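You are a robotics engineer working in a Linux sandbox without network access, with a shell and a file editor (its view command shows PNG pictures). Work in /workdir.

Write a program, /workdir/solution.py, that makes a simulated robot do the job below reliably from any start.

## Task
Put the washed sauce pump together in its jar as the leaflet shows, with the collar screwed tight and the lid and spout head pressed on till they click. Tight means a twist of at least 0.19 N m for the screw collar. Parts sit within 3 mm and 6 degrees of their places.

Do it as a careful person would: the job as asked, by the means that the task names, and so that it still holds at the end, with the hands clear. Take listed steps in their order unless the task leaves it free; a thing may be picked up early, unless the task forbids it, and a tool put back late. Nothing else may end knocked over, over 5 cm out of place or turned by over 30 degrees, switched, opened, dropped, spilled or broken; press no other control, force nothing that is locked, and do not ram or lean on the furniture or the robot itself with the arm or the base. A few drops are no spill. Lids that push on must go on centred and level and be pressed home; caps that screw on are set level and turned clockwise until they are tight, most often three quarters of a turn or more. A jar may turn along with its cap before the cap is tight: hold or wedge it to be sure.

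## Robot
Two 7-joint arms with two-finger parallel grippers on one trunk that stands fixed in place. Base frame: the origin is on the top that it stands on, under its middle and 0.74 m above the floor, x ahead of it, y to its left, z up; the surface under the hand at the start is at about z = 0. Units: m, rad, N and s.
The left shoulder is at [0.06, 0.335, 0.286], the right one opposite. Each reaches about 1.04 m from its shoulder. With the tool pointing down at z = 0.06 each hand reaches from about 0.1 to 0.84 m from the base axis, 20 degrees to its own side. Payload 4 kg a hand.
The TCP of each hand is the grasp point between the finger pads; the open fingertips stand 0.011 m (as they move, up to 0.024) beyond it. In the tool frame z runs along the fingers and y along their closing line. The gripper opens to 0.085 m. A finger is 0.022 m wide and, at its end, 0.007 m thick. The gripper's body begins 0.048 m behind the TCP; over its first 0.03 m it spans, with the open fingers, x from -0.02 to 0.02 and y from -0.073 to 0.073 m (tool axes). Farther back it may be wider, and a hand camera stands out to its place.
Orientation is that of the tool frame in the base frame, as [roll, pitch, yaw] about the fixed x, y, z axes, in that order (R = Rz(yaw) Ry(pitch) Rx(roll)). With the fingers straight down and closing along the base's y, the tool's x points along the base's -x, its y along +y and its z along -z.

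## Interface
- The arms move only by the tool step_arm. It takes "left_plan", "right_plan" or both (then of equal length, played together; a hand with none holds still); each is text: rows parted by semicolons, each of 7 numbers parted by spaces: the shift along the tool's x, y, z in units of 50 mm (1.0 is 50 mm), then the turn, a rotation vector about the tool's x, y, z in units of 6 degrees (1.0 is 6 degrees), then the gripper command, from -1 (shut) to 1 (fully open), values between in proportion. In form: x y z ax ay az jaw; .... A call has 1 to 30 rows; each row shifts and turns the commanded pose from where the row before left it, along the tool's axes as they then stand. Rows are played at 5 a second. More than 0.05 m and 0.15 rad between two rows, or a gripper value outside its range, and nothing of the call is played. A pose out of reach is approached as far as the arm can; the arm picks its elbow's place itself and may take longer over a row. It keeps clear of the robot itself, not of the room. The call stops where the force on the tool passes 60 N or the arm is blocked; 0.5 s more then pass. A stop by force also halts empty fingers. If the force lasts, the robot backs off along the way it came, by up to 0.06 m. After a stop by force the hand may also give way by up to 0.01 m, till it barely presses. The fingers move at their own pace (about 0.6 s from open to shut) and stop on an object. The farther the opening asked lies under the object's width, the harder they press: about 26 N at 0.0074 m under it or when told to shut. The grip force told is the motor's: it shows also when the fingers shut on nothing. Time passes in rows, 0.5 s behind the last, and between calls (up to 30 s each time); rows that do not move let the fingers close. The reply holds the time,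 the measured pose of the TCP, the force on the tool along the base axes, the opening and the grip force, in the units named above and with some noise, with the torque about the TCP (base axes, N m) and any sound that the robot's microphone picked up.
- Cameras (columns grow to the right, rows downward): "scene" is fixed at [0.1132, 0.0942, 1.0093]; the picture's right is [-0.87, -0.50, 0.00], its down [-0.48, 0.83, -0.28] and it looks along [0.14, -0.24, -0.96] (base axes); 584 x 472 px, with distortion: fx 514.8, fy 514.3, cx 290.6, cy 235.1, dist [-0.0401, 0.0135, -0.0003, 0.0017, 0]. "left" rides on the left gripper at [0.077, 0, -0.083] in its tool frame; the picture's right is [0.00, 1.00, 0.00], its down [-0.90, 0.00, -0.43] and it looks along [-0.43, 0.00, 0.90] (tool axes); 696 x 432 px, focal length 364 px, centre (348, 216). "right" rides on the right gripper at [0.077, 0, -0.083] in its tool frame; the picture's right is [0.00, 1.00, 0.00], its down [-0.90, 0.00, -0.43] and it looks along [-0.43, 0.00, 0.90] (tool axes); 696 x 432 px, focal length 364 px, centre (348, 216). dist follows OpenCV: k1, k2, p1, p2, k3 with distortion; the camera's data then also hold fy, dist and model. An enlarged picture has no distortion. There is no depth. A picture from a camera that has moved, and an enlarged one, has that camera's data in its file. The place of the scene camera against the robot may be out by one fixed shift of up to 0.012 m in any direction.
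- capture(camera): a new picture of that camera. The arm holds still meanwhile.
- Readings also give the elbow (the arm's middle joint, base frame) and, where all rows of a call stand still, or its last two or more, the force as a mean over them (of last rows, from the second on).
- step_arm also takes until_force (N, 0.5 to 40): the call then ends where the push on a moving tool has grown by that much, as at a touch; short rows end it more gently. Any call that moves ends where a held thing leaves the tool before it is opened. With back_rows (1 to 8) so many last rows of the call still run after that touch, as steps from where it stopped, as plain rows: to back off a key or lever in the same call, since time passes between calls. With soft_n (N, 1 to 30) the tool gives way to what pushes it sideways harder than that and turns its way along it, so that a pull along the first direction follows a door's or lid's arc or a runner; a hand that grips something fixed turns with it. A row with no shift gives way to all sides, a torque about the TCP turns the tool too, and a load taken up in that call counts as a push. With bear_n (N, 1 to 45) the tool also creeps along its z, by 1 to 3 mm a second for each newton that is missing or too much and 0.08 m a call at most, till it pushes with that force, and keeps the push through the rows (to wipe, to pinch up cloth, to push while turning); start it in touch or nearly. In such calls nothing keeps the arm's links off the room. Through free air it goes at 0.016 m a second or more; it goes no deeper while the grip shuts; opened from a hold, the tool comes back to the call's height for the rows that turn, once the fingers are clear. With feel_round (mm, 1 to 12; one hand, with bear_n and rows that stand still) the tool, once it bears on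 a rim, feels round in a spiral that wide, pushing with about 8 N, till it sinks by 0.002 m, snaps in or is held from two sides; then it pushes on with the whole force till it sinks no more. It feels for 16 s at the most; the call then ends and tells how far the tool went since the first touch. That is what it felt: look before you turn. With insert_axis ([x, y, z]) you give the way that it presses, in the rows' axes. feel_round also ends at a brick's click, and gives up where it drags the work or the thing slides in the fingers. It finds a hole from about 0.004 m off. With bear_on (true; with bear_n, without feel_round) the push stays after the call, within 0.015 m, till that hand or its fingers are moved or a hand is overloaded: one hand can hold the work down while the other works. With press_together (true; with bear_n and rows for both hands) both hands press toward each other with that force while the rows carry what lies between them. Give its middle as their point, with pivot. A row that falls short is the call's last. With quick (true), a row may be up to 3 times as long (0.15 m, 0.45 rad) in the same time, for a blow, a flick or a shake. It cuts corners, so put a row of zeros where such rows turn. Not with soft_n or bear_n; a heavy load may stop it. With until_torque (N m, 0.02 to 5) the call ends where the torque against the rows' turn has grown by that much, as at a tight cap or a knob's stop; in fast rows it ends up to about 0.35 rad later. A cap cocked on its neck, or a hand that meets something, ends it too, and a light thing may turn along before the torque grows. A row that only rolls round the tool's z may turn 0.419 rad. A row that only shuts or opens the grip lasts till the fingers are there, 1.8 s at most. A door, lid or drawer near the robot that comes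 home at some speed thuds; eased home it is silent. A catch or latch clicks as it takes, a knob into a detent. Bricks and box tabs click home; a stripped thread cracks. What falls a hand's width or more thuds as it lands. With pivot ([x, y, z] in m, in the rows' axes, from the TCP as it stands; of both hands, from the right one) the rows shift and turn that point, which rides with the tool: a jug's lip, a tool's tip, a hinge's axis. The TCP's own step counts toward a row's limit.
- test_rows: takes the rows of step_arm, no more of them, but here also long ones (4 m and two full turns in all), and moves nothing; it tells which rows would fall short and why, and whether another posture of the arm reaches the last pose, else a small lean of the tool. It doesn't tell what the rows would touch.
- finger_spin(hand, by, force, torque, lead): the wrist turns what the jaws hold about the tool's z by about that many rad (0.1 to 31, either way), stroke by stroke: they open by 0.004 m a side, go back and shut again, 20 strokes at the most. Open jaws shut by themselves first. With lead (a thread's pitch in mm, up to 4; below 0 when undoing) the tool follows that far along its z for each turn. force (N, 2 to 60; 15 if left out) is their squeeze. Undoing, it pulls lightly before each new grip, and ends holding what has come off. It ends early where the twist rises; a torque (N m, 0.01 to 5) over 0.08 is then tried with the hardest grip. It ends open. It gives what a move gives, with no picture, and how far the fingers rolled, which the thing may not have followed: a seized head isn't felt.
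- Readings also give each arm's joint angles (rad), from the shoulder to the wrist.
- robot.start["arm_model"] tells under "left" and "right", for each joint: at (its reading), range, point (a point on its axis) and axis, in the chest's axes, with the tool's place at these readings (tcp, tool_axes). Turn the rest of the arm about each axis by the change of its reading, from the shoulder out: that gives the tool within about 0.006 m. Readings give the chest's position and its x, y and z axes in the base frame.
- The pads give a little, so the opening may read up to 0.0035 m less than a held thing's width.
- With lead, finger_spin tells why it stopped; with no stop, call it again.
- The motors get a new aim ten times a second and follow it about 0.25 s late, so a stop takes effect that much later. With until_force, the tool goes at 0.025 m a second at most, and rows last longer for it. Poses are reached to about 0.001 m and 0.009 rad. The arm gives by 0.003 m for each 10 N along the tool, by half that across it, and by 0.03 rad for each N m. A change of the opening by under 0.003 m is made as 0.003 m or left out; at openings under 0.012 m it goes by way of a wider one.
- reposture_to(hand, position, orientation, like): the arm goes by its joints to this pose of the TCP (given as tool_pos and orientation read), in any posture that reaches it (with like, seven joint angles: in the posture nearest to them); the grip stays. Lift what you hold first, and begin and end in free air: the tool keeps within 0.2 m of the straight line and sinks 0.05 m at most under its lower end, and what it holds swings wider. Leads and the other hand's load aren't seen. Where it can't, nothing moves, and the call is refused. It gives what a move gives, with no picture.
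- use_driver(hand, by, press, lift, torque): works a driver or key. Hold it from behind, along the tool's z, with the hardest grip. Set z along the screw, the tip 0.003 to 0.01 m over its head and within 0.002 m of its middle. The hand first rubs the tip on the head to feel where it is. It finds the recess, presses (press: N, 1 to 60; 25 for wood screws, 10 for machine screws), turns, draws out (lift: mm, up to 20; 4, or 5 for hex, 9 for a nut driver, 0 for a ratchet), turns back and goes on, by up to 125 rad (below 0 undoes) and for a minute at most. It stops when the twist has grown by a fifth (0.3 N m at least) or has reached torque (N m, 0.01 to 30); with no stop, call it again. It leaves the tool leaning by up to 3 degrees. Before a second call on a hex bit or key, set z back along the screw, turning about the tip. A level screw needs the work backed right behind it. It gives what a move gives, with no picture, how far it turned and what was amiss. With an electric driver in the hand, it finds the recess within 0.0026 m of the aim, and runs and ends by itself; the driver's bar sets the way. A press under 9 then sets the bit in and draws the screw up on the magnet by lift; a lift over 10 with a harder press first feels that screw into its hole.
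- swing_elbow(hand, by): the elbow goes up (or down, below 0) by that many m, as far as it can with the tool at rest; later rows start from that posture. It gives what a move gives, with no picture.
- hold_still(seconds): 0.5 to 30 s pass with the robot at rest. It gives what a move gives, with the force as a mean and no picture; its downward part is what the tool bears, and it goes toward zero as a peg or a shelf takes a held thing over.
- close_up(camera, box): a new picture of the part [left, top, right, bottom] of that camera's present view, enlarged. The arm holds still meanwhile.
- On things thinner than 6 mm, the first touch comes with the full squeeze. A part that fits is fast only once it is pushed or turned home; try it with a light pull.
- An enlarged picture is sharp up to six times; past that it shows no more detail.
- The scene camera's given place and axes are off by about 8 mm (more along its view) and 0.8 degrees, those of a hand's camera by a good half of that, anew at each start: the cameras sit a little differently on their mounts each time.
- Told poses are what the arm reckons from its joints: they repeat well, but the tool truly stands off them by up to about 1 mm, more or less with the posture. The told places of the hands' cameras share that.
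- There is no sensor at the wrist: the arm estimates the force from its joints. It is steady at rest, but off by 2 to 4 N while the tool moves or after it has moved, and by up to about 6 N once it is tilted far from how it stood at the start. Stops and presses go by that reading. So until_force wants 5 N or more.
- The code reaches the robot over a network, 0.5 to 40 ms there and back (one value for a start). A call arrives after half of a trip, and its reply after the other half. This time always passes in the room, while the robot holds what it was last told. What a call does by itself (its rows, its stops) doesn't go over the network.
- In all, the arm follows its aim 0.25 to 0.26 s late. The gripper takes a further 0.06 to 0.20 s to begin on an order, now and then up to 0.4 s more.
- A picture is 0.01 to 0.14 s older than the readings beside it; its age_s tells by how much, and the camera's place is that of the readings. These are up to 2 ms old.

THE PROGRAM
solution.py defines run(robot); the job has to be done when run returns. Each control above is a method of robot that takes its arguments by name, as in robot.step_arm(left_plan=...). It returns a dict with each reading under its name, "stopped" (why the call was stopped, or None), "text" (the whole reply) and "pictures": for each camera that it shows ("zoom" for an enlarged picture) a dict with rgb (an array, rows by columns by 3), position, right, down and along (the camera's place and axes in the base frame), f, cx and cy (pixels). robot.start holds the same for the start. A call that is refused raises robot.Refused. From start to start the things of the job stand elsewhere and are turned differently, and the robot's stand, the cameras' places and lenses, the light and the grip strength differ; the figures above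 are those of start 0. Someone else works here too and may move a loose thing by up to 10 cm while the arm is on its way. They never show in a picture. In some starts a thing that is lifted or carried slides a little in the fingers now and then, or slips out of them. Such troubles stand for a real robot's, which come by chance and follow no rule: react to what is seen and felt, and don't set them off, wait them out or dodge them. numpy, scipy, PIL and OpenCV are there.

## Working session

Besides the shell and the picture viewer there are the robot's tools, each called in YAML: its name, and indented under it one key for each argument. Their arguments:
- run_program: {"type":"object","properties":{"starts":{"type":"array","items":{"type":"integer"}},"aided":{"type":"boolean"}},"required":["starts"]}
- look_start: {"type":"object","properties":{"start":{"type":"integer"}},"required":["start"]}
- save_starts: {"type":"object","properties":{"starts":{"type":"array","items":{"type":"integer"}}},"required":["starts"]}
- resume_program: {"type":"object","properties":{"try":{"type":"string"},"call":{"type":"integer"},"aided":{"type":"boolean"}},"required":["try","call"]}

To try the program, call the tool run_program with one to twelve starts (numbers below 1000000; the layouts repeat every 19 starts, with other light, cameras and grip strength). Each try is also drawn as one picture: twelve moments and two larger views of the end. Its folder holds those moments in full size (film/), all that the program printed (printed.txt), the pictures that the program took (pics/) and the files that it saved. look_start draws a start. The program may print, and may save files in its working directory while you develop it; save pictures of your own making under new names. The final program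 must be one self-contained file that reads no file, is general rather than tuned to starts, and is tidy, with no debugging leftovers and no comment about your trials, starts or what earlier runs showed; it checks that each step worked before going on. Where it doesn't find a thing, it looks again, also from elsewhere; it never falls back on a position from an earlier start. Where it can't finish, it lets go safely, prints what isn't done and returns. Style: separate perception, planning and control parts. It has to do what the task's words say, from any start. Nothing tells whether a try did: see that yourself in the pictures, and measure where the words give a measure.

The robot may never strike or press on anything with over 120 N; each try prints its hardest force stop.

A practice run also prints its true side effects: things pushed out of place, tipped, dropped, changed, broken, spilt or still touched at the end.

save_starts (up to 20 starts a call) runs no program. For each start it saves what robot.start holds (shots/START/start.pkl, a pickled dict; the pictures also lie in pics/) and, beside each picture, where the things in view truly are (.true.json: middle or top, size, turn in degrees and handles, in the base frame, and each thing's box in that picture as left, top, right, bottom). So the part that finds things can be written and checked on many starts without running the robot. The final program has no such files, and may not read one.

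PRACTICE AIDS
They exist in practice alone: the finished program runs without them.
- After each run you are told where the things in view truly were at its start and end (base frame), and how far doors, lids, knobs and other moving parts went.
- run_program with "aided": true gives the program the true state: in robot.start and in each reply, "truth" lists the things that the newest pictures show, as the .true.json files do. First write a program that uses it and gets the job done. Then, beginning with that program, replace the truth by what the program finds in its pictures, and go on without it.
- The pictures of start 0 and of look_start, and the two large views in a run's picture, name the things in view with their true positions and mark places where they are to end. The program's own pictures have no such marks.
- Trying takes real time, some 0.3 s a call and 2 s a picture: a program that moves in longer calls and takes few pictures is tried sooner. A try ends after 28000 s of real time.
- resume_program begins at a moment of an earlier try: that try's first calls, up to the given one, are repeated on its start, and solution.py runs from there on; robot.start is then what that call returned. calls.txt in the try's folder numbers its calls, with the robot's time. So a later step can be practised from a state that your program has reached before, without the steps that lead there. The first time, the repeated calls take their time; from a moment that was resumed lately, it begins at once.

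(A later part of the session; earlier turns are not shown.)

run_program:
  starts: [31,34,36,37,39,41]
  aided: true

```text
start 31: the program ran to its end; ended at 895 s after 389 calls; force stops 0; side effects: pump spring on the floor; picture: runs/024_start31/film.png
truly, at the start (base frame, m): sauce jar middle [0.457, 0.086, 0.05], turned -3.0 degrees; pump barrel middle [0.385, -0.377, 0.061], turned 55.0 degrees; valve ball middle [0.448, -0.327, 0.009], turned 109.0 degrees; pump spring middle [0.319, 0.141, 0.029], turned -136.0 degrees; pump plunger middle [0.293, -0.173, 0.048], turned 34.0 degrees; guide bush middle [0.383, -0.134, 0.009], turned -9.0 degrees; portion ring middle [0.474, -0.116, 0.008], turned -107.0 degrees; jar lid middle [0.232, 0.274, 0.017], turned -3.0 degrees; screw collar middle [0.307, 0.388, 0.018], turned -167.0 degrees; spout head middle [0.397, 0.241, 0.016], turned -141.0 degrees; ball rest middle [0.309, -0.085, 0.01], turned -90.0 degrees; leaflet middle [0.665, 0.047, 0.133], turned -88.0 degrees
truly, at the end (base frame, m): sauce jar middle [0.457, 0.086, 0.05], turned -3.0 degrees; pump barrel middle [0.457, 0.086, 0.075], turned 114.0 degrees; pump plunger middle [0.293, -0.173, 0.048], turned 34.0 degrees; guide bush middle [0.383, -0.134, 0.009], turned -9.0 degrees; portion ring middle [0.474, -0.116, 0.008], turned -107.0 degrees; jar lid middle [0.457, 0.086, 0.109], turned -3.0 degrees; screw collar middle [0.307, 0.388, 0.018], turned -167.0 degrees; spout head middle [0.397, 0.241, 0.016], turned -141.0 degrees
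spring: test drop
Stopped: the spring is nowhere to be seen. Not put in: spring, plunger, bush, collar, ring, spout.

start 34: the program ran to its end; ended at 1911 s after 890 calls; force stops 0; side effects: none; picture: runs/024_start34/film.png
truly, at the start (base frame, m): sauce jar middle [0.289, 0.047, 0.05], turned -177.0 degrees; pump barrel middle [0.339, -0.096, 0.061], turned -116.0 degrees; pump spring middle [0.394, -0.301, 0.029], turned -119.0 degrees; pump plunger middle [0.396, -0.247, 0.048], turned 54.0 degrees; guide bush middle [0.422, -0.123, 0.009], turned -12.0 degrees; portion ring middle [0.227, -0.174, 0.008], turned -168.0 degrees; jar lid middle [0.42, 0.35, 0.017], turned 84.0 degrees; screw collar middle [0.233, 0.261, 0.018], turned -3.0 degrees; spout head middle [0.445, 0.067, 0.016], turned 30.0 degrees; leaflet middle [0.619, 0.054, 0.133], turned -87.0 degrees; ball rest middle [0.259, -0.085, 0.01], turned -90.0 degrees
truly, at the end (base frame, m): sauce jar middle [0.289, 0.047, 0.05], turned -177.0 degrees; pump plunger middle [0.289, 0.047, 0.146], turned 150.0 degrees; portion ring middle [0.29, 0.047, 0.158], turned -136.0 degrees; jar lid middle [0.289, 0.047, 0.109], turned 3.0 degrees; screw collar middle [0.289, 0.047, 0.132], turned -28.0 degrees; spout head middle [0.289, 0.083, 0.196], turned -179.0 degrees
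barrel: test drop
plunger: test drop
bush: test drop
spout: test drop

start 36: the program ran to its end; ended at 1423 s after 713 calls; force stops 0; side effects: none; picture: runs/024_start36/film.png
truly, at the start (base frame, m): sauce jar middle [0.363, 0.127, 0.05], turned -156.0 degrees; pump barrel middle [0.497, -0.033, 0.061], turned 18.0 degrees; valve ball middle [0.232, 0.195, 0.009], turned -68.0 degrees; pump spring middle [0.35, -0.355, 0.029], turned 26.0 degrees; pump plunger middle [0.386, -0.014, 0.048], turned 35.0 degrees; portion ring middle [0.51, 0.08, 0.008], turned 55.0 degrees; jar lid middle [0.465, 0.345, 0.017], turned 170.0 degrees; screw collar middle [0.519, 0.195, 0.018], turned -59.0 degrees; spout head middle [0.202, 0.36, 0.016], turned -56.0 degrees; ball rest middle [0.309, -0.085, 0.01], turned -90.0 degrees; leaflet middle [0.68, 0.04, 0.133], turned -91.0 degrees
truly, at the end (base frame, m): sauce jar middle [0.363, 0.127, 0.05], turned -156.0 degrees; pump plunger middle [0.363, 0.127, 0.146], turned 35.0 degrees; portion ring middle [0.363, 0.127, 0.158], turned 54.0 degrees; jar lid middle [0.363, 0.127, 0.109], turned 114.0 degrees; screw collar middle [0.363, 0.127, 0.132], turned -87.0 degrees; spout head middle [0.348, 0.16, 0.195], turned -155.0 degrees
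barrel: test drop
ball: the hand met something on its way down
bush: test drop
bush: it is no longer where it was seen

start 37: the program ran to its end; ended at 2151 s after 934 calls; force stops 0; side effects: none; picture: runs/024_start37/film.png
truly, at the start (base frame, m): sauce jar middle [0.194, -0.018, 0.05], turned 175.0 degrees; pump barrel middle [0.331, -0.27, 0.061], turned -170.0 degrees; valve ball middle [0.352, -0.45, 0.009], turned -37.0 degrees; pump spring middle [0.408, -0.294, 0.029], turned 11.0 degrees; pump plunger middle [0.289, -0.176, 0.048], turned 52.0 degrees; guide bush middle [0.148, -0.275, 0.009], turned -27.0 degrees; portion ring middle [0.266, -0.3, 0.008], turned 130.0 degrees; jar lid middle [0.401, -0.091, 0.017], turned -175.0 degrees; screw collar middle [0.25, 0.176, 0.018], turned -154.0 degrees; spout head middle [0.382, 0.057, 0.016], turned 47.0 degrees; leaflet middle [0.592, -0.079, 0.133], turned -89.0 degrees; ball rest middle [0.259, -0.235, 0.01], turned -90.0 degrees
truly, at the end (base frame, m): sauce jar middle [0.194, -0.018, 0.05], turned 175.0 degrees; pump barrel middle [0.194, -0.018, 0.075], turned 180.0 degrees; pump spring middle [0.195, -0.018, 0.069], turned 58.0 degrees; pump plunger middle [0.194, -0.018, 0.146], turned -86.0 degrees; guide bush middle [0.148, -0.275, 0.009], turned -27.0 degrees; portion ring middle [0.266, -0.3, 0.008], turned 130.0 degrees; jar lid middle [0.194, -0.018, 0.109], turned 175.0 degrees; screw collar middle [0.25, 0.176, 0.018], turned -154.0 degrees; spout head middle [0.382, 0.057, 0.016], turned 47.0 degrees; ball rest middle [0.259, -0.236, 0.01], turned -90.0 degrees
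barrel: test drop
plunger: test drop
plunger: stopped in row 3 (left hand): the arm was blocked (upper arm on something outside); the commanded pose is now the measured one
It cannot be put back: the hand met something on its way down
plunger: stopped in row 30 (left hand): the arm was blocked (upper arm on something outside); the commanded pose is now the measured one
It cannot be put back: stopped in row 27 (left hand): the arm was blocked (upper arm on something outside); the commanded pose is now the measured one
plunger: stopped in row 30 (left hand): the arm was blocked (upper arm on something outside); the commanded pose is now the measured one
It cannot be put back: the arm finds no way there
plunger: stopped (left hand): the arm was blocked; the commanded pose is now the measured one
plunger: stopped (left hand): the arm was blocked; the commanded pose is now the measured one
plunger: stopped (left hand): the arm was blocked; the commanded pose is now the measured one
plunger: stopped (left hand): the arm was blocked; the commanded pose is now the measured one
plunger: stopped (left hand): the arm was blocked; the commanded pose is now the measured one
plunger: stopped (left hand): the arm was blocked (forearm on something outside); the commanded pose is now the measured one
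plunger: stopped in row 3 (left hand): the arm was blocked (upper arm on something outside); the commanded pose is now the measured one
It cannot be put back: the arm finds no way there
plunger: stopped in row 30 (left hand): the arm was blocked (upper arm on something outside); the commanded pose is now the measured one
It cannot be put back: the arm finds no way there
Stopped: the plunger would not go in. Not put in: plunger, bush, collar, ring, spout.

start 39: the program ran to its end; ended at 5336 s after 2329 calls; force stops 0; side effects: none; picture: runs/024_start39/film.png
truly, at the start (base frame, m): sauce jar middle [0.277, 0.047, 0.05], turned 79.0 degrees; pump barrel middle [0.333, -0.242, 0.061], turned -131.0 degrees; valve ball middle [0.544, -0.025, 0.009], turned -121.0 degrees; pump spring middle [0.45, -0.048, 0.029], turned -52.0 degrees; pump plunger middle [0.504, -0.132, 0.048], turned 45.0 degrees; guide bush middle [0.434, -0.154, 0.009], turned 100.0 degrees; jar lid middle [0.306, 0.237, 0.017], turned 160.0 degrees; screw collar middle [0.477, 0.02, 0.018], turned 110.0 degrees; spout head middle [0.482, 0.333, 0.016], turned -177.0 degrees; leaflet middle [0.675, 0.035, 0.133], turned -89.0 degrees; ball rest middle [0.309, -0.135, 0.01], turned -90.0 degrees
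truly, at the end (base frame, m): sauce jar middle [0.277, 0.047, 0.05], turned 79.0 degrees; portion ring middle [0.278, 0.047, 0.158], turned 177.0 degrees; jar lid middle [0.277, 0.047, 0.109], turned 169.0 degrees; screw collar middle [0.277, 0.047, 0.132], turned 113.0 degrees; spout head middle [0.242, 0.054, 0.196], turned -101.0 degrees
lid: test drop
ball: test drop
spring: test drop
plunger: test drop
bush: it is no longer where it was seen
bush: it is no longer where it was seen
bush: it is no longer where it was seen
bush: it is no longer where it was seen
bush: it is no longer where it was seen
bush: it is no longer where it was seen

start 41: the program ran to its end; ended at 1182 s after 593 calls; force stops 0; side effects: none; picture: runs/024_start41/film.png
truly, at the start (base frame, m): sauce jar middle [0.268, -0.021, 0.05], turned -94.0 degrees; pump barrel middle [0.412, -0.33, 0.061], turned -94.0 degrees; valve ball middle [0.44, 0.031, 0.009], turned -136.0 degrees; pump spring middle [0.185, -0.278, 0.029], turned -121.0 degrees; pump plunger middle [0.432, -0.416, 0.048], turned 85.0 degrees; guide bush middle [0.428, -0.104, 0.009], turned 67.0 degrees; portion ring middle [0.385, -0.222, 0.008], turned -120.0 degrees; jar lid middle [0.241, 0.162, 0.017], turned -106.0 degrees; screw collar middle [0.377, 0.326, 0.018], turned 143.0 degrees; spout head middle [0.422, 0.141, 0.016], turned -100.0 degrees; leaflet middle [0.609, -0.105, 0.133], turned -89.0 degrees; ball rest middle [0.259, -0.185, 0.01], turned -90.0 degrees
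truly, at the end (base frame, m): sauce jar middle [0.268, -0.021, 0.05], turned -94.0 degrees; portion ring middle [0.268, -0.021, 0.158], turned -87.0 degrees; jar lid middle [0.268, -0.021, 0.109], turned -93.0 degrees; screw collar middle [0.268, -0.021, 0.132], turned 89.0 degrees; spout head middle [0.233, -0.018, 0.196], turned -96.0 degrees
spring: test drop
```

```bash
cd /workdir && wc -l src/*.py && ls runs | tail -12 && ls dev
```

```text
   28 src/00_head.py
  106 src/10_geometry.py
  202 src/20_shapes.py
  105 src/25_parts.py
   63 src/27_hand.py
  242 src/30_edges.py
  195 src/35_finding.py
  276 src/50_planning.py
  125 src/60_control.py
  223 src/70_bench.py
  321 src/80_job.py
 1886 total
021_start37
021_start39
021_start40
021_start41
022_start40
023_start40
024_start31
024_start34
024_start36
024_start37
024_start39
024_start41
ba.py
build.py
cal.pkl
cases.pkl
drop.py
e1.py
e2.py
e3.py
e4.py
e5.py
e6.py
e7.py
e8.py
e9.py
explib.py
fallen.py
hook.py
kin0.py
lib.py
mont.py
ov.py
pic.py
prof.py
show.py
spy.py
src_ctx5
stats.py
t1.py
t10.py
t11.py
t12.py
t13.py
t14.py
t15.py
t16.py
t17.py
t18.py
t19.py
t2.py
t20.py
t21.py
t22.py
t23.py
t24.py
t3.py
t4.py
t5.py
t6.py
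t7.py
t8.py
t9.py
```

```bash
cd /workdir && cat src/00_head.py src/10_geometry.py src/50_planning.py
```

```text
"""Puts the sauce pump together in its jar, in the order of the leaflet.

The file has five parts: geometry, the shapes of the things, perception, planning and control.
The job itself comes last. Units are m, rad and N, and poses are 4 x 4 matrices in the base frame.
"""
import re
from copy import copy
from dataclasses import dataclass
from functools import cached_property, lru_cache
from itertools import product

import cv2
import numpy as np
from scipy.optimize import least_squares
from scipy.spatial import cKDTree
from scipy.spatial.transform import Rotation

MM = 0.001
AHEAD, LEFT, UP = np.eye(3)


class Trouble(Exception):
    """A step did not work out; the message says why."""


class DeadEnd(Exception):
    """The job cannot go on; the message says why."""


# ======================================================================================
# Geometry
# ======================================================================================

def make_pose(position=(0, 0, 0), rotation=None):
    pose = np.eye(4)
    pose[:3, 3] = position
    if rotation is not None:
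        pose[:3, :3] = rotation
    return pose


def turn(rotvec):
    return Rotation.from_rotvec(rotvec).as_matrix()


def rotvec_of(rotation):
    return Rotation.from_matrix(rotation).as_rotvec()


def turn_onto(start, end):
    """The least rotation that takes one unit vector onto another."""
    axis = np.cross(start, end)
    return turn(unit(axis) * np.arctan2(np.linalg.norm(axis), start @ end))


def upright(x, y, z=0.0, yaw=0.0):
    return make_pose((x, y, z), turn([0, 0, yaw]))


def inverse(pose):
    return make_pose(-pose[:3, :3].T @ pose[:3, 3], pose[:3, :3].T)


def transform(pose, points):
    return np.asarray(points) @ pose[:3, :3].T + pose[:3, 3]


def shifted(pose, shift):
    return make_pose(pose[:3, 3] + shift, pose[:3, :3])


def raised(pose, height):
    return shifted(pose, height * UP)


def turned(pose, angle, centre=None):
    """The pose after a turn about the vertical through the centre, or through its own origin."""
    return displaced(pose, [0, 0, 0, 0, 0, angle], make_pose(pose[:3, 3] if centre is None else centre))


def displaced(pose, step, frame):
    """The pose after a shift (step[:3]) and a turn (step[3:]) in the given frame."""
    return frame @ make_pose(step[:3], turn(step[3:])) @ inverse(frame) @ pose


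def blend(start, end, share):
    rotation = start[:3, :3] @ turn(share * rotvec_of(start[:3, :3].T @ end[:3, :3]))
    return make_pose((1 - share) * start[:3, 3] + share * end[:3, 3], rotation)


def distance(a, b):
    return float(np.linalg.norm(a[:3, 3] - b[:3, 3]))


def ground_distance(a, b):
    return float(np.linalg.norm(a[:2, 3] - b[:2, 3]))


def angle_between(a, b):
    return float(np.linalg.norm(rotvec_of(a[:3, :3].T @ b[:3, :3])))


def yaw_of(pose):
    return float(np.arctan2(pose[1, 0], pose[0, 0]))


def tilt_of(pose):
    return float(np.arccos(np.clip(pose[2, 2], -1, 1)))


def is_standing(pose):
    return tilt_of(pose) < 0.5


def is_overturned(pose):
    return tilt_of(pose) > np.pi - 0.5


def wrap(angle, period=2 * np.pi):
    return (angle + period / 2) % period - period / 2


def unit(vectors):
    return vectors / np.maximum(np.linalg.norm(vectors, axis=-1, keepdims=True), 1e-12)


def heading(yaw):
    return np.array([np.cos(yaw), np.sin(yaw), 0.0])


def tool_pose(position, yaw, pitch=0.0):
    """Fingers down, the hand's camera looking towards yaw; pitch swings the fingers that way too."""
    return make_pose(position, turn([0, 0, yaw]) @ turn([0, -pitch, 0]) @ np.diag([-1.0, 1.0, -1.0]))


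# ======================================================================================
# Planning: where the hands can go, and how a part is best taken and put down
# ======================================================================================

SIDES = dict(left=1, right=-1)
UPPER_ARM, FOREARM, WRIST = 0.4207, 0.3144, 0.3095
JOINT_SIGNS = dict(left=np.array([-1, 1, 1, 1, 1, 1, 1]), right=np.array([1, 1, -1, 1, -1, 1, -1]))
TRAVEL_HEIGHT = 0.32    # an empty hand passes over everything at this height
PAD = 0.008             # a part is held this far behind the fingertips
MOST_LEAN = 1.1         # how far from plumb the hand may lean
YAWS = np.arange(24) * np.pi / 12


def joints_for(side, pose):
    """The joint angles that bring the tool to the pose with the elbow up."""
    span = pose[:3, 3] - WRIST * pose[:3, 2] - (0.06, 0.3354 * SIDES[side], 0.2859)
    swing = np.arctan2(span[1], span[0])
    elbow = np.arccos(np.clip((span @ span - UPPER_ARM ** 2 - FOREARM ** 2) / (2 * UPPER_ARM * FOREARM), -1, 1))
    lean = np.arctan2(np.hypot(*span[:2]), span[2])
    lean -= np.arctan2(FOREARM * np.sin(elbow), UPPER_ARM + FOREARM * np.cos(elbow))
    wrist = turn([0, -lean - elbow, 0]) @ turn([0, 0, -swing]) @ pose[:3, :3] @ np.diag([-1, -1, 1])
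    twist = wrap(np.arctan2(wrist[1, 2], wrist[0, 2]), np.pi)
    wrist = turn([0, 0, -twist]) @ wrist
    bend, roll = np.arctan2(wrist[0, 2], wrist[2, 2]), np.arctan2(wrist[1, 0], wrist[1, 1])
    return np.array([swing, lean, 0, elbow, twist, bend, roll]) * JOINT_SIGNS[side]


def leeway(side, pose):
    """How far the joints are from their limits at the pose; below 0 it is out of reach."""
    swing, _, _, elbow, twist, bend, roll = np.abs(joints_for(side, pose))
    return min(elbow - 0.3, 2.53 - elbow, 2.04 - bend, 2.7 - roll, 1.3 - twist, 2.2 - swing)


def strain(side, pose):
    """A cost for working at the pose and straight above it; infinite where the arm cannot."""
    least = min(leeway(side, pose), leeway(side, overhead(pose)))
    tip, wrist = transform(pose, [(0, 0, 0), (0, 0, -WRIST)]) * (1, SIDES[side], 1)
    near_other_hand, near_wall = min(tip[1], wrist[1]) < -0.28, wrist[0] > 0.7 or wrist[1] > 0.64
    if least < 0.04 or near_other_hand or near_wall:
        return np.inf
    return 3 * max(0.2 - least, 0) + 0.12 * abs(joints_for(side, pose)[6]) + 3 * max(-tip[1], 0)


def overhead(pose):
    return raised(pose, max(TRAVEL_HEIGHT - pose[2, 3], 0))


def clearance(pose, boxes, obstacles):
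    """The least gap, up to 3 cm, between boxes that ride on the tool and the obstacles, which are points."""
    local = transform(inverse(pose), obstacles)
    around = Box(np.min([box.low for box in boxes], axis=0), np.max([box.high for box in boxes], axis=0))
    local = local[around.gap(local) < 0.03]
    return min(box.gap(local).min(initial=0.03) for box in boxes)


def lowest_point(pose, boxes):
    return transform(pose, np.vstack([box.corners for box in boxes]))[:, 2].min()


def lookouts(side, far=False):
    """Poses from which a hand's camera sees its half of the table; the first is where the hand waits."""
    places = [(0.33, 0.44, -90, 0), (0.33, 0.2, -90, 0), (0.33, 0.0, -90, 0), (0.33, 0.1, 0, 15)]
    if far:
        places += [(0.34, 0.3, 90, 0), (0.48, 0.45, 60, 0), (0.26, 0.55, 180, 0), (0.3, 0.12, 180, 0)]
    sign = SIDES[side]
    return [tool_pose((x, sign * y, 0.38), sign * np.radians(yaw), np.radians(pitch)) for x, y, yaw, pitch in places]


def calibration_poses(side, jar):
    """Poses that show the jar from all round, from near by and from farther off."""
    facing = np.arctan2(jar[1, 3] - 0.3354 * SIDES[side], jar[0, 3] - 0.06) + np.pi
    rolls = np.array([-2.35, -0.8, 0.8, 2.35]) * SIDES[side]
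    far = [tool_pose(jar[:3, 3] + TRAVEL_HEIGHT * UP - 0.1 * heading(yaw), yaw) for yaw in facing + rolls]
    near = [tool_pose(jar[:3, 3] + 0.17 * UP, yaw) for yaw in facing - rolls]
    return [pose for pose in far + near if leeway(side, pose) > 0]


def viewpoint(side, joints, points, screens, obstacles, eyes):
    """A pose high over the points from which the hand's camera sees them well, and not as the eyes did; or None."""
    target, hand = points.mean(axis=0), hand_boxes(0.085)

    def cost(pose):
        if leeway(side, pose) < 0.04 or clearance(pose, hand, obstacles) < 0.025:
            return np.inf
        eye = transform(pose, HAND_CAMERA)
        likeness = sum(max(0.55 - np.linalg.norm(unit(eye - target) - unit(other - target)), 0) for other in eyes)
        return (10 * hidden_from(eye, points, screens).mean() + 8 * likeness + 6 * (1 + pose[2, 2])
                + 0.2 * np.abs(joints_for(side, pose) - joints).max() + min(strain(side, pose), 3))

    poses = [tool_pose(target + (TRAVEL_HEIGHT - target[2]) * (UP - np.tan(pitch) * heading(yaw)), yaw, pitch)
             for yaw in YAWS[::2] for pitch in (0, 0.3, 0.6, -0.6)]
    best = min(poses, key=cost)
    return best if np.isfinite(cost(best)) else None


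def fingers_down(side, roll, point, spot):
    """The pose with the fingers straight down, and the wrist near this roll, that has a spot of the tool at a point."""
    poses = [tool_pose(point, yaw) @ make_pose(-spot) for yaw in YAWS]
    best = min(poses, key=lambda pose: strain(side, pose) + 0.3 * abs(joints_for(side, pose)[6] - roll))
    if np.isinf(strain(side, best)):
        raise Trouble("the hand cannot stand straight over it")
    return best


@dataclass
class Grasp:
    """A way to take a part."""
    part: Part
    side: str
    tool: np.ndarray
    place: float            # where the pads meet the part, along its axis
    width: float            # what the fingers close on
    opening: float          # how wide they come
    cost: float

    def is_like(self, other):
        return (self.side == other.side and distance(self.tool, other.tool) < 0.012
                and angle_between(self.tool, other.tool) < 0.3)


def approaches(part, pose):
    """Ways to come at the part as it lies: the place along its axis, its width there, the tool's turn and a cost."""
    def rotation(yaw, pitch):
        return tool_pose(np.zeros(3), yaw, pitch)[:3, :3]

    axis, steep = pose[:3, 2], np.linspace(-0.78, 0.78, 7)
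    if is_standing(pose):
        for yaw, pitch in product(YAWS, (0, 0.2, 0.35, 0.5, 0.7, -0.2, -0.35, -0.6)):
            cost = 3 * abs(pitch) + 0.5 * (pitch < 0)
            yield part.hold + PAD, part.width, turn_onto(UP, axis) @ rotation(yaw, pitch), cost
    elif is_overturned(pose):
        for place, yaw, pitch in product(part.places, YAWS[::2], steep):
            yield place, part.waist, turn_onto(-UP, axis) @ rotation(yaw, pitch), abs(pitch)
    else:
        along, length = np.arctan2(axis[1], axis[0]), 2 * part.thing.shape.middle[2]
        for yaw, pitch in product((along, along + np.pi), steep):
            for (rank, place), bank in product(enumerate(part.places), (0, -0.2, 0.2, -0.4, 0.4)):
                yield place, part.waist, turn(bank * axis) @ rotation(yaw, pitch), abs(pitch) + 4 * abs(bank) + rank / 2
            if length < 0.06:
                by_the_ends = turn_onto(heading(along), axis) @ rotation(yaw + np.pi / 2, pitch)
                yield length / 2, length, by_the_ends, abs(pitch) + 4


def grasps(part, pose, obstacles):
    """The ways to take the part from above where it lies, the cheapest first."""
    body, found = transform(pose, part.thing.shape.surface), []
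    floor = pose[2, 3] + part.hold if is_standing(pose) else body[:, 2].min() + MM
    obstacles = obstacles[np.linalg.norm(obstacles[:, :2] - pose[:2, 3], axis=1) < 0.45]
    for place, width, rotation, cost in approaches(part, pose):
        aimed = make_pose(transform(pose, place * UP), rotation) @ make_pose((PAD - fingertip(width)) * UP)
        upward = unit(UP - rotation[2, 1] * rotation[:, 1])
        bite = np.abs(upward @ rotation) @ (0.011, 0, PAD)
        for spare in (0.02, 0.01, 0.006):
            hand = hand_boxes(width + spare)
            retreat = max(floor - lowest_point(aimed, hand[4:] + hand_boxes(width)[4:]), 0) / upward[2]
            tool = shifted(aimed, retreat * upward)
            strains = {side: strain(side, tool) for side in SIDES}
            if np.isinf(min(strains.values())) or clearance(tool, hand_boxes(width + 8 * MM), body) < 1.5 * MM:
                break
            gap = min(clearance(raised(tool, height), hand, obstacles) for height in (0, 0.03, 0.06, 0.1))
            if gap > 1.5 * MM and lowest_point(tool, hand[:4]) > 8 * MM and bite - retreat > 2.5 * MM:
                total = cost + 200 * max(0.012 - gap, 0) + 100 * (0.02 - spare)
                found += [Grasp(part, side, tool, place, width, width + spare, total + strains[side]) for side in SIDES]
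                if gap > 0.012:
                    break
    return sorted((grasp for grasp in found if np.isfinite(grasp.cost)), key=lambda grasp: grasp.cost)


def loaded_hand(grasp, hold):
    """Boxes round the hand and the part that it holds."""
    body = transform(hold, grasp.part.thing.shape.surface)
    return hand_boxes(grasp.width) + [Box(body.min(axis=0), body.max(axis=0))]


def plan_transfer(options, pose, goals_for, obstacles, lift=0.0):
    """The cheapest of the grasps, and the tool's pose at the goal; or None.

    goals_for(grasp) gives (the part's pose, a cost). The hand has to be free from lift above the goal upwards.
    """
    best, least = None, np.inf
    for grasp in options:
        side, hold, hand = grasp.side, inverse(grasp.tool) @ pose, hand_boxes(grasp.opening)
        for goal, cost in goals_for(grasp) if grasp.cost < least else ():
            tool = goal @ inverse(hold)
            drop = max(2 * MM - lowest_point(tool, hand), 0)
            cost += grasp.cost + 100 * drop
            if cost >= least or drop > grasp.part.may_drop:
                continue
            tool = raised(tool, drop)
            cost += strain(side, tool) + 0.2 * abs(joints_for(side, tool)[6] - joints_for(side, grasp.tool)[6])
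            if (cost < least and all(clearance(raised(tool, lift + height), hand, obstacles) > 5 * MM
                                     for height in (0, 0.05, 0.1))
                    and route(side, raised(grasp.tool, 0.03), raised(tool, 0.03), loaded_hand(grasp, hold), obstacles)):
                best, least = (grasp, tool), cost
    return best


def plan_insertion(part, pose, options, obstacles, jar, top):
    """A transfer to the jar, whose parts so far reach up to top. The spout is to point over the label."""
    height = max(part.seat, top - part.hold)
    quarters = [turned(raised(jar, height), quarter * np.pi / 2) for quarter in range(4)]
    if part.name == "spout":
        goals = zip(quarters, (0, 6, 6, 6))
    elif part.name == "lid":
        goals = zip(quarters, (0, 0, 0, 0))
    else:
        goals = ((upright(*jar[:2, 3], height, yaw), 0) for yaw in YAWS[::2])
    goals = list(goals)
    return plan_transfer(options, pose, lambda grasp: goals, obstacles, lift=0.02)


def free_places(thing, lie, near, obstacles):
    """Poses on the table that leave room round the thing in this lie, with a cost for the way there."""
    low = cKDTree(obstacles[:, :2])
    for spot, yaw in product(product(np.arange(0.2, 0.57, 0.06), np.arange(-0.48, 0.49, 0.06)), YAWS[::2]):
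        pose = upright(*spot, 0, yaw) @ lie
        room = low.query(transform(pose, thing.shape.samples)[:, :2])[0].min()
        if room > 0.03:
            yield pose, 3 * ground_distance(pose, near) + 20 * max(0.06 - room, 0)


def plan_righting(part, pose, options, obstacles):
    """A transfer that stands a fallen part up on a free spot, or that lays an overturned one on its side."""
    standing = list(free_places(part.thing, part.thing.lies[0], pose, obstacles))

    def goals_for(grasp):
        if is_overturned(pose):
            rotations = [turn(sign * np.pi / 2 * grasp.tool[:3, 1]) for sign in (-1, 1)]
        else:
            rotations = [turn_onto(pose[:3, 2], UP)]
        for rotation in rotations:
            lean = np.arccos(-rotation[2] @ grasp.tool[:3, 2])
            if lean < MOST_LEAN:
                lie = part.thing.shape.resting(rotation @ pose[:3, :3])
                yield from ((place @ lie, cost + 2 * lean ** 2) for place, cost in standing)

    return plan_transfer(options, pose, goals_for, obstacles)


def plan_shift(part, pose, options, obstacles):
    """A transfer that leaves the part as it lies, but elsewhere: in the open, where it can be stood up."""
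    lie = part.thing.on_table(pose)
    lie = shifted(lie, -part.thing.middle(lie) * (1, 1, 0))
    goals = []
    for goal, cost in free_places(part.thing, lie, pose, obstacles):
        axis = goal[:3, 2]
        pitch = 0 if is_standing(goal) else -0.78
        tool = tool_pose(part.thing.middle(goal), np.arctan2(axis[1], axis[0]), pitch)
        if ground_distance(goal, pose) > 0.05 and clearance(tool, hand_boxes(0.085), obstacles) > 0.01:
            goals.append((goal, cost + 2 * min(strain(side, tool) for side in SIDES)))
    goals = sorted(goals, key=lambda goal: goal[1])[:100]
    return plan_transfer(options, pose, lambda grasp: goals, obstacles)


def route(side, start, end, boxes, obstacles):
    """Poses that lead from over the start to over the end at the lowest safe height, or None."""
    twist = wrap(np.arctan2(*end[1::-1, 1]) - np.arctan2(*start[1::-1, 1]))
    for spin in (twist, twist - np.copysign(2 * np.pi, twist)):
        for height in np.arange(max(start[2, 3], end[2, 3]), 0.45, 0.015):
            first, last = raised(start, height - start[2, 3]), turned(raised(end, height - end[2, 3]), -spin)
            count = int(max(distance(first, last) / 0.015, (angle_between(first, last) + abs(spin)) / 0.12)) + 2
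            path = [turned(blend(first, last, share), share * spin) for share in np.linspace(0, 1, count)]
            if any(leeway(side, pose) < 0 for pose in path):
                break
            if all(clearance(pose, boxes, obstacles) > 0.025 for pose in path):
                return path
    return None


def lowest_release(tool, hand, obstacles, reach):
    """How far, up to reach, the tool can sink from this pose before the hand comes too near anything."""
    for depth in np.arange(0, reach, MM):
        if clearance(raised(tool, -depth - MM), hand, obstacles) < 1.5 * MM:
            return depth
    return reach
```

```bash
cd /workdir && cat src/60_control.py src/70_bench.py
```

```text
# ======================================================================================
# Control
# ======================================================================================

class Arm:
    """One arm: its latest readings, the pose that it was last sent to, and its moves."""
    ROW_SHIFT, ROW_TURN, ROWS_PER_CALL = 0.05, np.radians(6), 30
    WIDEST, CAREFUL_BELOW = 0.085, 0.2

    def __init__(self, robot, side, sounds):
        self.robot, self.side, self.sounds = robot, side, sounds
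        self.read(robot.start)
        self.aim, self.asked_opening = self.pose, min(self.opening, self.WIDEST)

    @property
    def roll(self):
        return self.joints[6]

    def read(self, reply):
        """Takes in a reply. Returns why its call was stopped, or None."""
        rotation = Rotation.from_euler("xyz", reply[f"{self.side}_orientation"]).as_matrix()
        self.pose = make_pose(reply[f"{self.side}_tool_pos"], rotation)
        self.force = np.array(reply[f"{self.side}_force"])
        self.twist = reply[f"{self.side}_ft_torque"][2]
        self.joints = np.array(reply[f"{self.side}_joint angles"])
        self.opening = reply[f"{self.side}_opening"]
        self.sounds += re.findall("snap|pop", " ".join(re.findall("heard:.*", reply["text"])))
        self.at_rest = False
        return reply["stopped"]

    def row(self, start, end):
        step = inverse(start) @ end
        numbers = [*step[:3, 3] / self.ROW_SHIFT, *rotvec_of(step[:3, :3]) / self.ROW_TURN,
                   2 * self.asked_opening / self.WIDEST - 1]
        return " ".join(f"{number:.6f}" for number in numbers)

    def follow(self, poses, **options):
        """Plays one row for each pose. Returns why it stopped early, or None."""
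        for first in range(0, len(poses), self.ROWS_PER_CALL):
            part = [self.aim, *poses[first:first + self.ROWS_PER_CALL]]
            plan = "; ".join(self.row(a, b) for a, b in zip(part, part[1:]))
            reply = self.robot.step_arm(**{f"{self.side}_plan": plan}, **options)
            stopped = self.read(reply) or ("it is out of reach" if "out of reach" in reply["text"] else None)
            self.aim = self.pose if stopped else part[-1]
            if stopped or distance(self.pose, self.aim) > 0.012:
                return stopped or "the arm is held back"
        return None

    def line(self, goals, step):
        poses = []
        for start, end in zip([self.aim, *goals], goals):
            count = int(max(distance(start, end) / step - 1e-6, angle_between(start, end) / 0.13)) + 1
            poses += [blend(start, end, (i + 1) / count) for i in range(count)]
        return poses

    def move(self, *goals, step=0.03, rest=0):
        """Goes straight from goal to goal by step metres a row, then stays there for rest rows."""
        stopped = self.follow(self.line(goals, step) + [goals[-1]] * rest)
        if stopped:
            raise Trouble(stopped)

    def feel(self, goal, force, step=5 * MM):
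        """Goes straight for the goal till the push has grown by force. Returns whether it was stopped."""
        return bool(self.follow(self.line([goal], step), until_force=force))

    def trim(self, goal):
        """Makes up for what the tool stands off the goal that it was sent to."""
        for _ in range(2):
            self.settle()
            if distance(self.pose, goal) < 0.25 * MM and angle_between(self.pose, goal) < 0.003:
                break
            self.move(goal @ inverse(self.pose) @ self.aim)

    def descend(self, goal, step=0.03):
        """Comes down to the goal: briskly at first, and with care where things may stand."""
        careful = raised(goal, max(self.CAREFUL_BELOW - goal[2, 3], 0))
        if self.aim[2, 3] > careful[2, 3] + MM:
            self.move(careful, step=step)
        if distance(self.aim, goal) > 0.1 * MM and self.feel(goal, 10):
            raise Trouble("the hand met something on its way down")

    def rise(self):
        if self.aim[2, 3] < TRAVEL_HEIGHT - MM:
            stopped = self.follow(self.line([overhead(self.aim)], 0.03))
            if self.pose[2, 3] < TRAVEL_HEIGHT - 0.03:
                raise Trouble(stopped)

    def swing(self, goal):
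        """Goes to the goal by its joints. Returns False if the robot finds no way there."""
        try:
            stopped = self.read(self.robot.reposture_to(
                hand=self.side, position=goal[:3, 3].tolist(), like=joints_for(self.side, goal).tolist(),
                orientation=Rotation.from_matrix(goal[:3, :3]).as_euler("xyz").tolist()))
        except self.robot.Refused:
            return False
        self.aim = self.pose if stopped else goal
        if stopped:
            raise Trouble(stopped)
        return True

    def travel(self, goal):
        """Rises, swings over the table, if need be by a detour, and comes down to the goal."""
        self.rise()
        if not (self.swing(overhead(goal)) or self.swing(lookouts(self.side)[1]) and self.swing(overhead(goal))):
            raise Trouble("the arm finds no way there")
        self.descend(goal)

    def set_fingers(self, opening):
        self.asked_opening = float(np.clip(opening, 0, self.WIDEST))
        self.follow([self.aim] * 5)

    def holds(self, width):
        return self.asked_opening == 0 and abs(self.opening - width) < 4.5 * MM

    def screw(self, angle, pitch, twist):
        """Turns what lies between the fingers clockwise, stroke by stroke. Returns whether the twist was reached."""
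        stopped = self.read(self.robot.finger_spin(hand=self.side, by=angle, force=20, torque=twist, lead=pitch / MM))
        self.aim, self.asked_opening = self.pose, self.opening
        return "twist" in (stopped or "")

    def settle(self):
        if not self.at_rest:
            self.read(self.robot.hold_still(seconds=0.5))
            self.at_rest = True
# ======================================================================================
# The job
# ======================================================================================

LIKELY = 0.2            # the least rating of a place in wide views
TABLE = ((-0.02, 0.82), (-0.72, 0.72))
WORKTOP = ((0.04, 0.64), (-0.6, 0.6))
FAR_EDGE = ((0.45, 0.8), (-0.36, 0.36))


class Bench:
    """The two hands with their cameras, what they have heard, and where they have seen the things."""

    def __init__(self, robot):
        self.sounds, self.side, self.poses, self.stack = [], "right", {}, ["jar"]
        self.arms = {side: Arm(robot, side, self.sounds) for side in SIDES}
        self.cameras = {side: Camera(robot, arm) for side, arm in self.arms.items()}

    @property
    def arm(self):
        return self.arms[self.side]

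    @property
    def camera(self):
        return self.cameras[self.side]

    @property
    def top(self):
        """How high the jar and the parts in it reach."""
        return max(THINGS[name].shape.heights(self.poses[name])[1] for name in self.stack)

    def screens(self, *but):
        return FIXTURES + [(THINGS[name].bulk or THINGS[name].shape, pose) for name, pose in self.poses.items()
                           if name not in but]

    def obstacles(self, *but):
        return np.vstack([transform(pose, shape.surface) for shape, pose in self.screens(*but)])

    def neighbours(self, part):
        """The loose parts that lie next to this one, the nearest first."""
        body = cKDTree(transform(self.poses[part.name], part.thing.shape.surface))
        gaps = [(body.query(transform(self.poses[other.name], other.thing.shape.samples))[0].min(), other)
                for other in PARTS if other.name in self.poses and other.name not in (part.name, *self.stack)]
        return [other for gap, other in sorted(gaps, key=lambda pair: pair[0]) if gap < 0.04]

    def use(self, side):
        """Makes this hand the working one, while the other waits out of the way."""
        if side != self.side:
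            other, = set(SIDES) - {side}
            self.arms[other].travel(lookouts(other)[0])
            self.side = side

    def past_fingers(self, view):
        return view.behind([(Shape(*hand_boxes(self.arm.opening)[4:]), self.arm.pose)])

    def look(self):
        return self.past_fingers(self.camera.look())

    def zoom(self, name, pose, margin=0.012):
        """An enlarged view of the thing at the pose, behind all else that is known."""
        points = transform(pose, THINGS[name].shape.surface)
        open_to_view = ~hidden_from((self.arm.pose @ self.camera.mount)[:3, 3], points, self.screens(name))
        view = self.past_fingers(self.camera.zoom(points[open_to_view] if open_to_view.any() else points, margin))
        return view.behind(view.screens + self.screens(name))

    def tour(self, far=False):
        """Wide views of the table from both hands."""
        views = []
        for side in sorted(SIDES, key=lambda side: side != self.side):
            self.use(side)
            for pose in lookouts(side, far):
                self.arm.travel(pose)
                views.append(self.look())
        return views

    def is_over_jar(self, name):
        return name in self.poses and ground_distance(self.poses[name], self.poses["jar"]) < 0.02

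    def place(self, name, pose):
        """Notes a thing's pose. The jar and its lid take along all that is in them."""
        if name in self.stack and name in self.poses:
            old = self.poses[name]
            quarter_turn = THINGS[name].period
            moved = upright(*pose[:2, 3], old[2, 3], yaw_of(old) + wrap(yaw_of(pose) - yaw_of(old), quarter_turn))
            self.poses.update({member: moved @ inverse(old) @ self.poses[member] for member in self.poses
                               if self.is_over_jar(member)})
        else:
            self.poses[name] = pose

    def add_to_stack(self, part):
        jar, yaw = self.poses["jar"], yaw_of(self.poses[part.name])
        self.poses[part.name] = upright(*jar[:2, 3], part.home, yaw - wrap(yaw - yaw_of(jar), np.pi / 2))
        self.stack.append(part.name)

    def measure(self, name, guess, reach):
        """The fit of a resting thing near the guess, from where the hand is now."""
        return fit_resting(THINGS[name], guess, self.zoom(name, guess, reach + 0.004), reach)

    def inspect(self, name, guess):
        """Goes to look closely for a thing near the guess: at a loose one from two sides, at the jar from one.

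        The fit counts for less where much of the thing is hidden, and for more while the camera is not yet true.
        """
        thing, screens, views = THINGS[name], self.screens(name, *self.stack[1:]), []
        points = transform(guess, thing.shape.samples)
        sideways = points[:, 1].mean()
        self.use(self.side if SIDES[self.side] * sideways > -0.05 else "left" if sideways > 0 else "right")
        for _ in range(1 if name in self.stack else 2):
            eyes = [view.eye for view in views]
            tool = viewpoint(self.side, self.arm.joints, points, screens, self.obstacles(), eyes)
            if tool is None:
                return Fit(guess, 0.0)
            self.arm.travel(tool)
            views.append(self.zoom(name, guess, 0.02))
        fit = fit_resting(thing, guess, *views, 0.014) if name in self.stack else fit_loose(thing, guess, views, 0.015)
        hidden = min(hidden_from(view.eye, transform(fit.pose, thing.shape.samples), screens).mean() for view in views)
        return Fit(fit.pose, fit.support * min(1.4 * (1 - hidden), 1) * (1 if self.camera.calibrated else 1.3))

    def candidates(self, name, views, region):
        """Where the wide views may show the thing: on the table, or fallen onto the jar."""
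        thing = THINGS[name]
        views = [view.behind(view.screens + self.screens(*(self.stack if name in self.stack else [name])))
                 for view in views]
        if name in self.stack:
            places = scan(thing, thing.lies, views, region, self.poses[name][2, 3] if name in self.poses else 0.0)
        else:
            shelf = 0.106 if "lid" in self.stack else 0.096
            places = scan(thing, thing.lies, views, region)
            places += scan(thing, thing.lies, views, np.add.outer(self.poses["jar"][:2, 3], (-0.06, 0.05)), shelf)
        return [fit.pose for fit in distinct(thing, places) if fit.support > LIKELY]

    def guesses(self, name):
        """Where to look for a thing: where it was last seen, then where ever wider searches may show it."""
        if name in self.poses:
            yield self.poses[name] if name in self.stack else THINGS[name].on_table(self.poses[name])
        yield from self.candidates(name, [self.look()], WORKTOP)[:2]
        yield from self.candidates(name, self.tour(), WORKTOP)[:3]
        for _ in range(2):
            yield from self.candidates(name, self.tour(far=True), TABLE)[:3]

    def locate(self, name):
        """Finds a thing and notes its pose. A doubtful fit is only taken when no sure one turns up."""
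        fits = []
        for guess in self.guesses(name):
            fits.append(self.inspect(name, guess))
            if fits[-1].support > THINGS[name].sure:
                break
        if not fits or best_of(fits).support < THINGS[name].credible:
            raise DeadEnd(f"the {name} is nowhere to be seen")
        self.place(name, best_of(fits).pose)

    def locate_stack(self):
        self.locate("lid" if "lid" in self.stack else "jar")

    def find_threaded(self, part):
        """Whether a part that was last known to be over the jar now sits on its axis; notes its pose if so."""
        if not self.is_over_jar(part.name):
            return False
        roll = self.arm.roll
        pose = self.look_along_axis(part, roll)
        if pose is None:
            self.locate_stack()
            pose = self.look_along_axis(part, roll - np.copysign(np.pi / 2, roll))
        if pose is not None:
            self.poses[part.name] = pose
        return pose is not None

    def look_along_axis(self, part, roll):
        """The pose of the part on the jar's axis or in the barrel's bore, or None; seen with this roll of the wrist."""
        last = self.poses[part.name]
        home = upright(*self.poses["jar"][:2, 3], part.home, yaw_of(last))
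        top = home[:3, 3] + (max(part.thing.shape.heights(last)[1], self.top) - part.home) * UP
        if part.covers:
            self.arm.travel(fingers_down(self.side, roll, top + 0.15 * UP, self.camera.mount[:3, 3]))
            return home if covers_dark(self.poses["barrel"], self.zoom(part.name, home), *part.covers) else None
        self.arm.travel(fingers_down(self.side, roll, top + 0.06 * UP, np.zeros(3)))
        rise = max(last[2, 3] - part.home, 0)
        view = self.zoom(part.name, raised(home, min(rise, 0.01)), 0.012 + rise / 2)
        fit = fit_threaded(part.thing, home, view, rise + 3 * MM)
        return fit.pose if fit.support > part.thing.credible else None

    def review(self, views, *but):
        """Brings the places of the loose things up to date, as far as the wide views can tell."""
        for name, thing in THINGS.items():
            if name in self.stack or name in but:
                continue
            screened = [view.behind(view.screens + self.screens(name)) for view in views]
            known = name in self.poses
            if known and (rate(thing, self.poses[name], screened) or Fit(None, 1)).support > LIKELY / 2:
                continue
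            if known or len(views) > 1:
                places = scan(thing, thing.lies if known else thing.lies[:1], screened,
                              FAR_EDGE if name == "leaflet" else WORKTOP)
                if places and places[0].support > LIKELY:
                    self.poses[name] = places[0].pose

    def survey(self):
        """Finds the jar, sets both cameras true on it, and then finds all else."""
        self.use("left")
        self.arm.travel(lookouts("left")[0])
        self.locate("jar")
        for side in sorted(SIDES, key=lambda side: side != self.side):
            jar_views = self.calibrate_camera(side)
        views = self.tour()
        self.review(views)
        jar_views = [view.behind(view.screens + self.screens("jar")) for view in jar_views + views]
        self.poses["jar"] = face_label(self.poses["jar"], jar_views)

    def calibrate_camera(self, side):
        """Finds how this hand's camera truly sits. Returns the views of the jar that this took."""
        for _ in range(3):
            self.use(side)
            views = []
            for pose in calibration_poses(side, self.poses["jar"]):
                self.arm.travel(pose)
                views.append(self.zoom("jar", self.poses["jar"], 0.02))
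            correction, fit = calibrate(THINGS["jar"], self.poses["jar"], views)
            if fit.support > 0.55:
                self.camera.mount, self.camera.calibrated = self.camera.mount @ correction, True
                self.place("jar", fit.pose)
                return [view.corrected(correction) for view in views]
            self.locate("jar")
        raise DeadEnd(f"the {side} hand's views of the jar do not agree")
```

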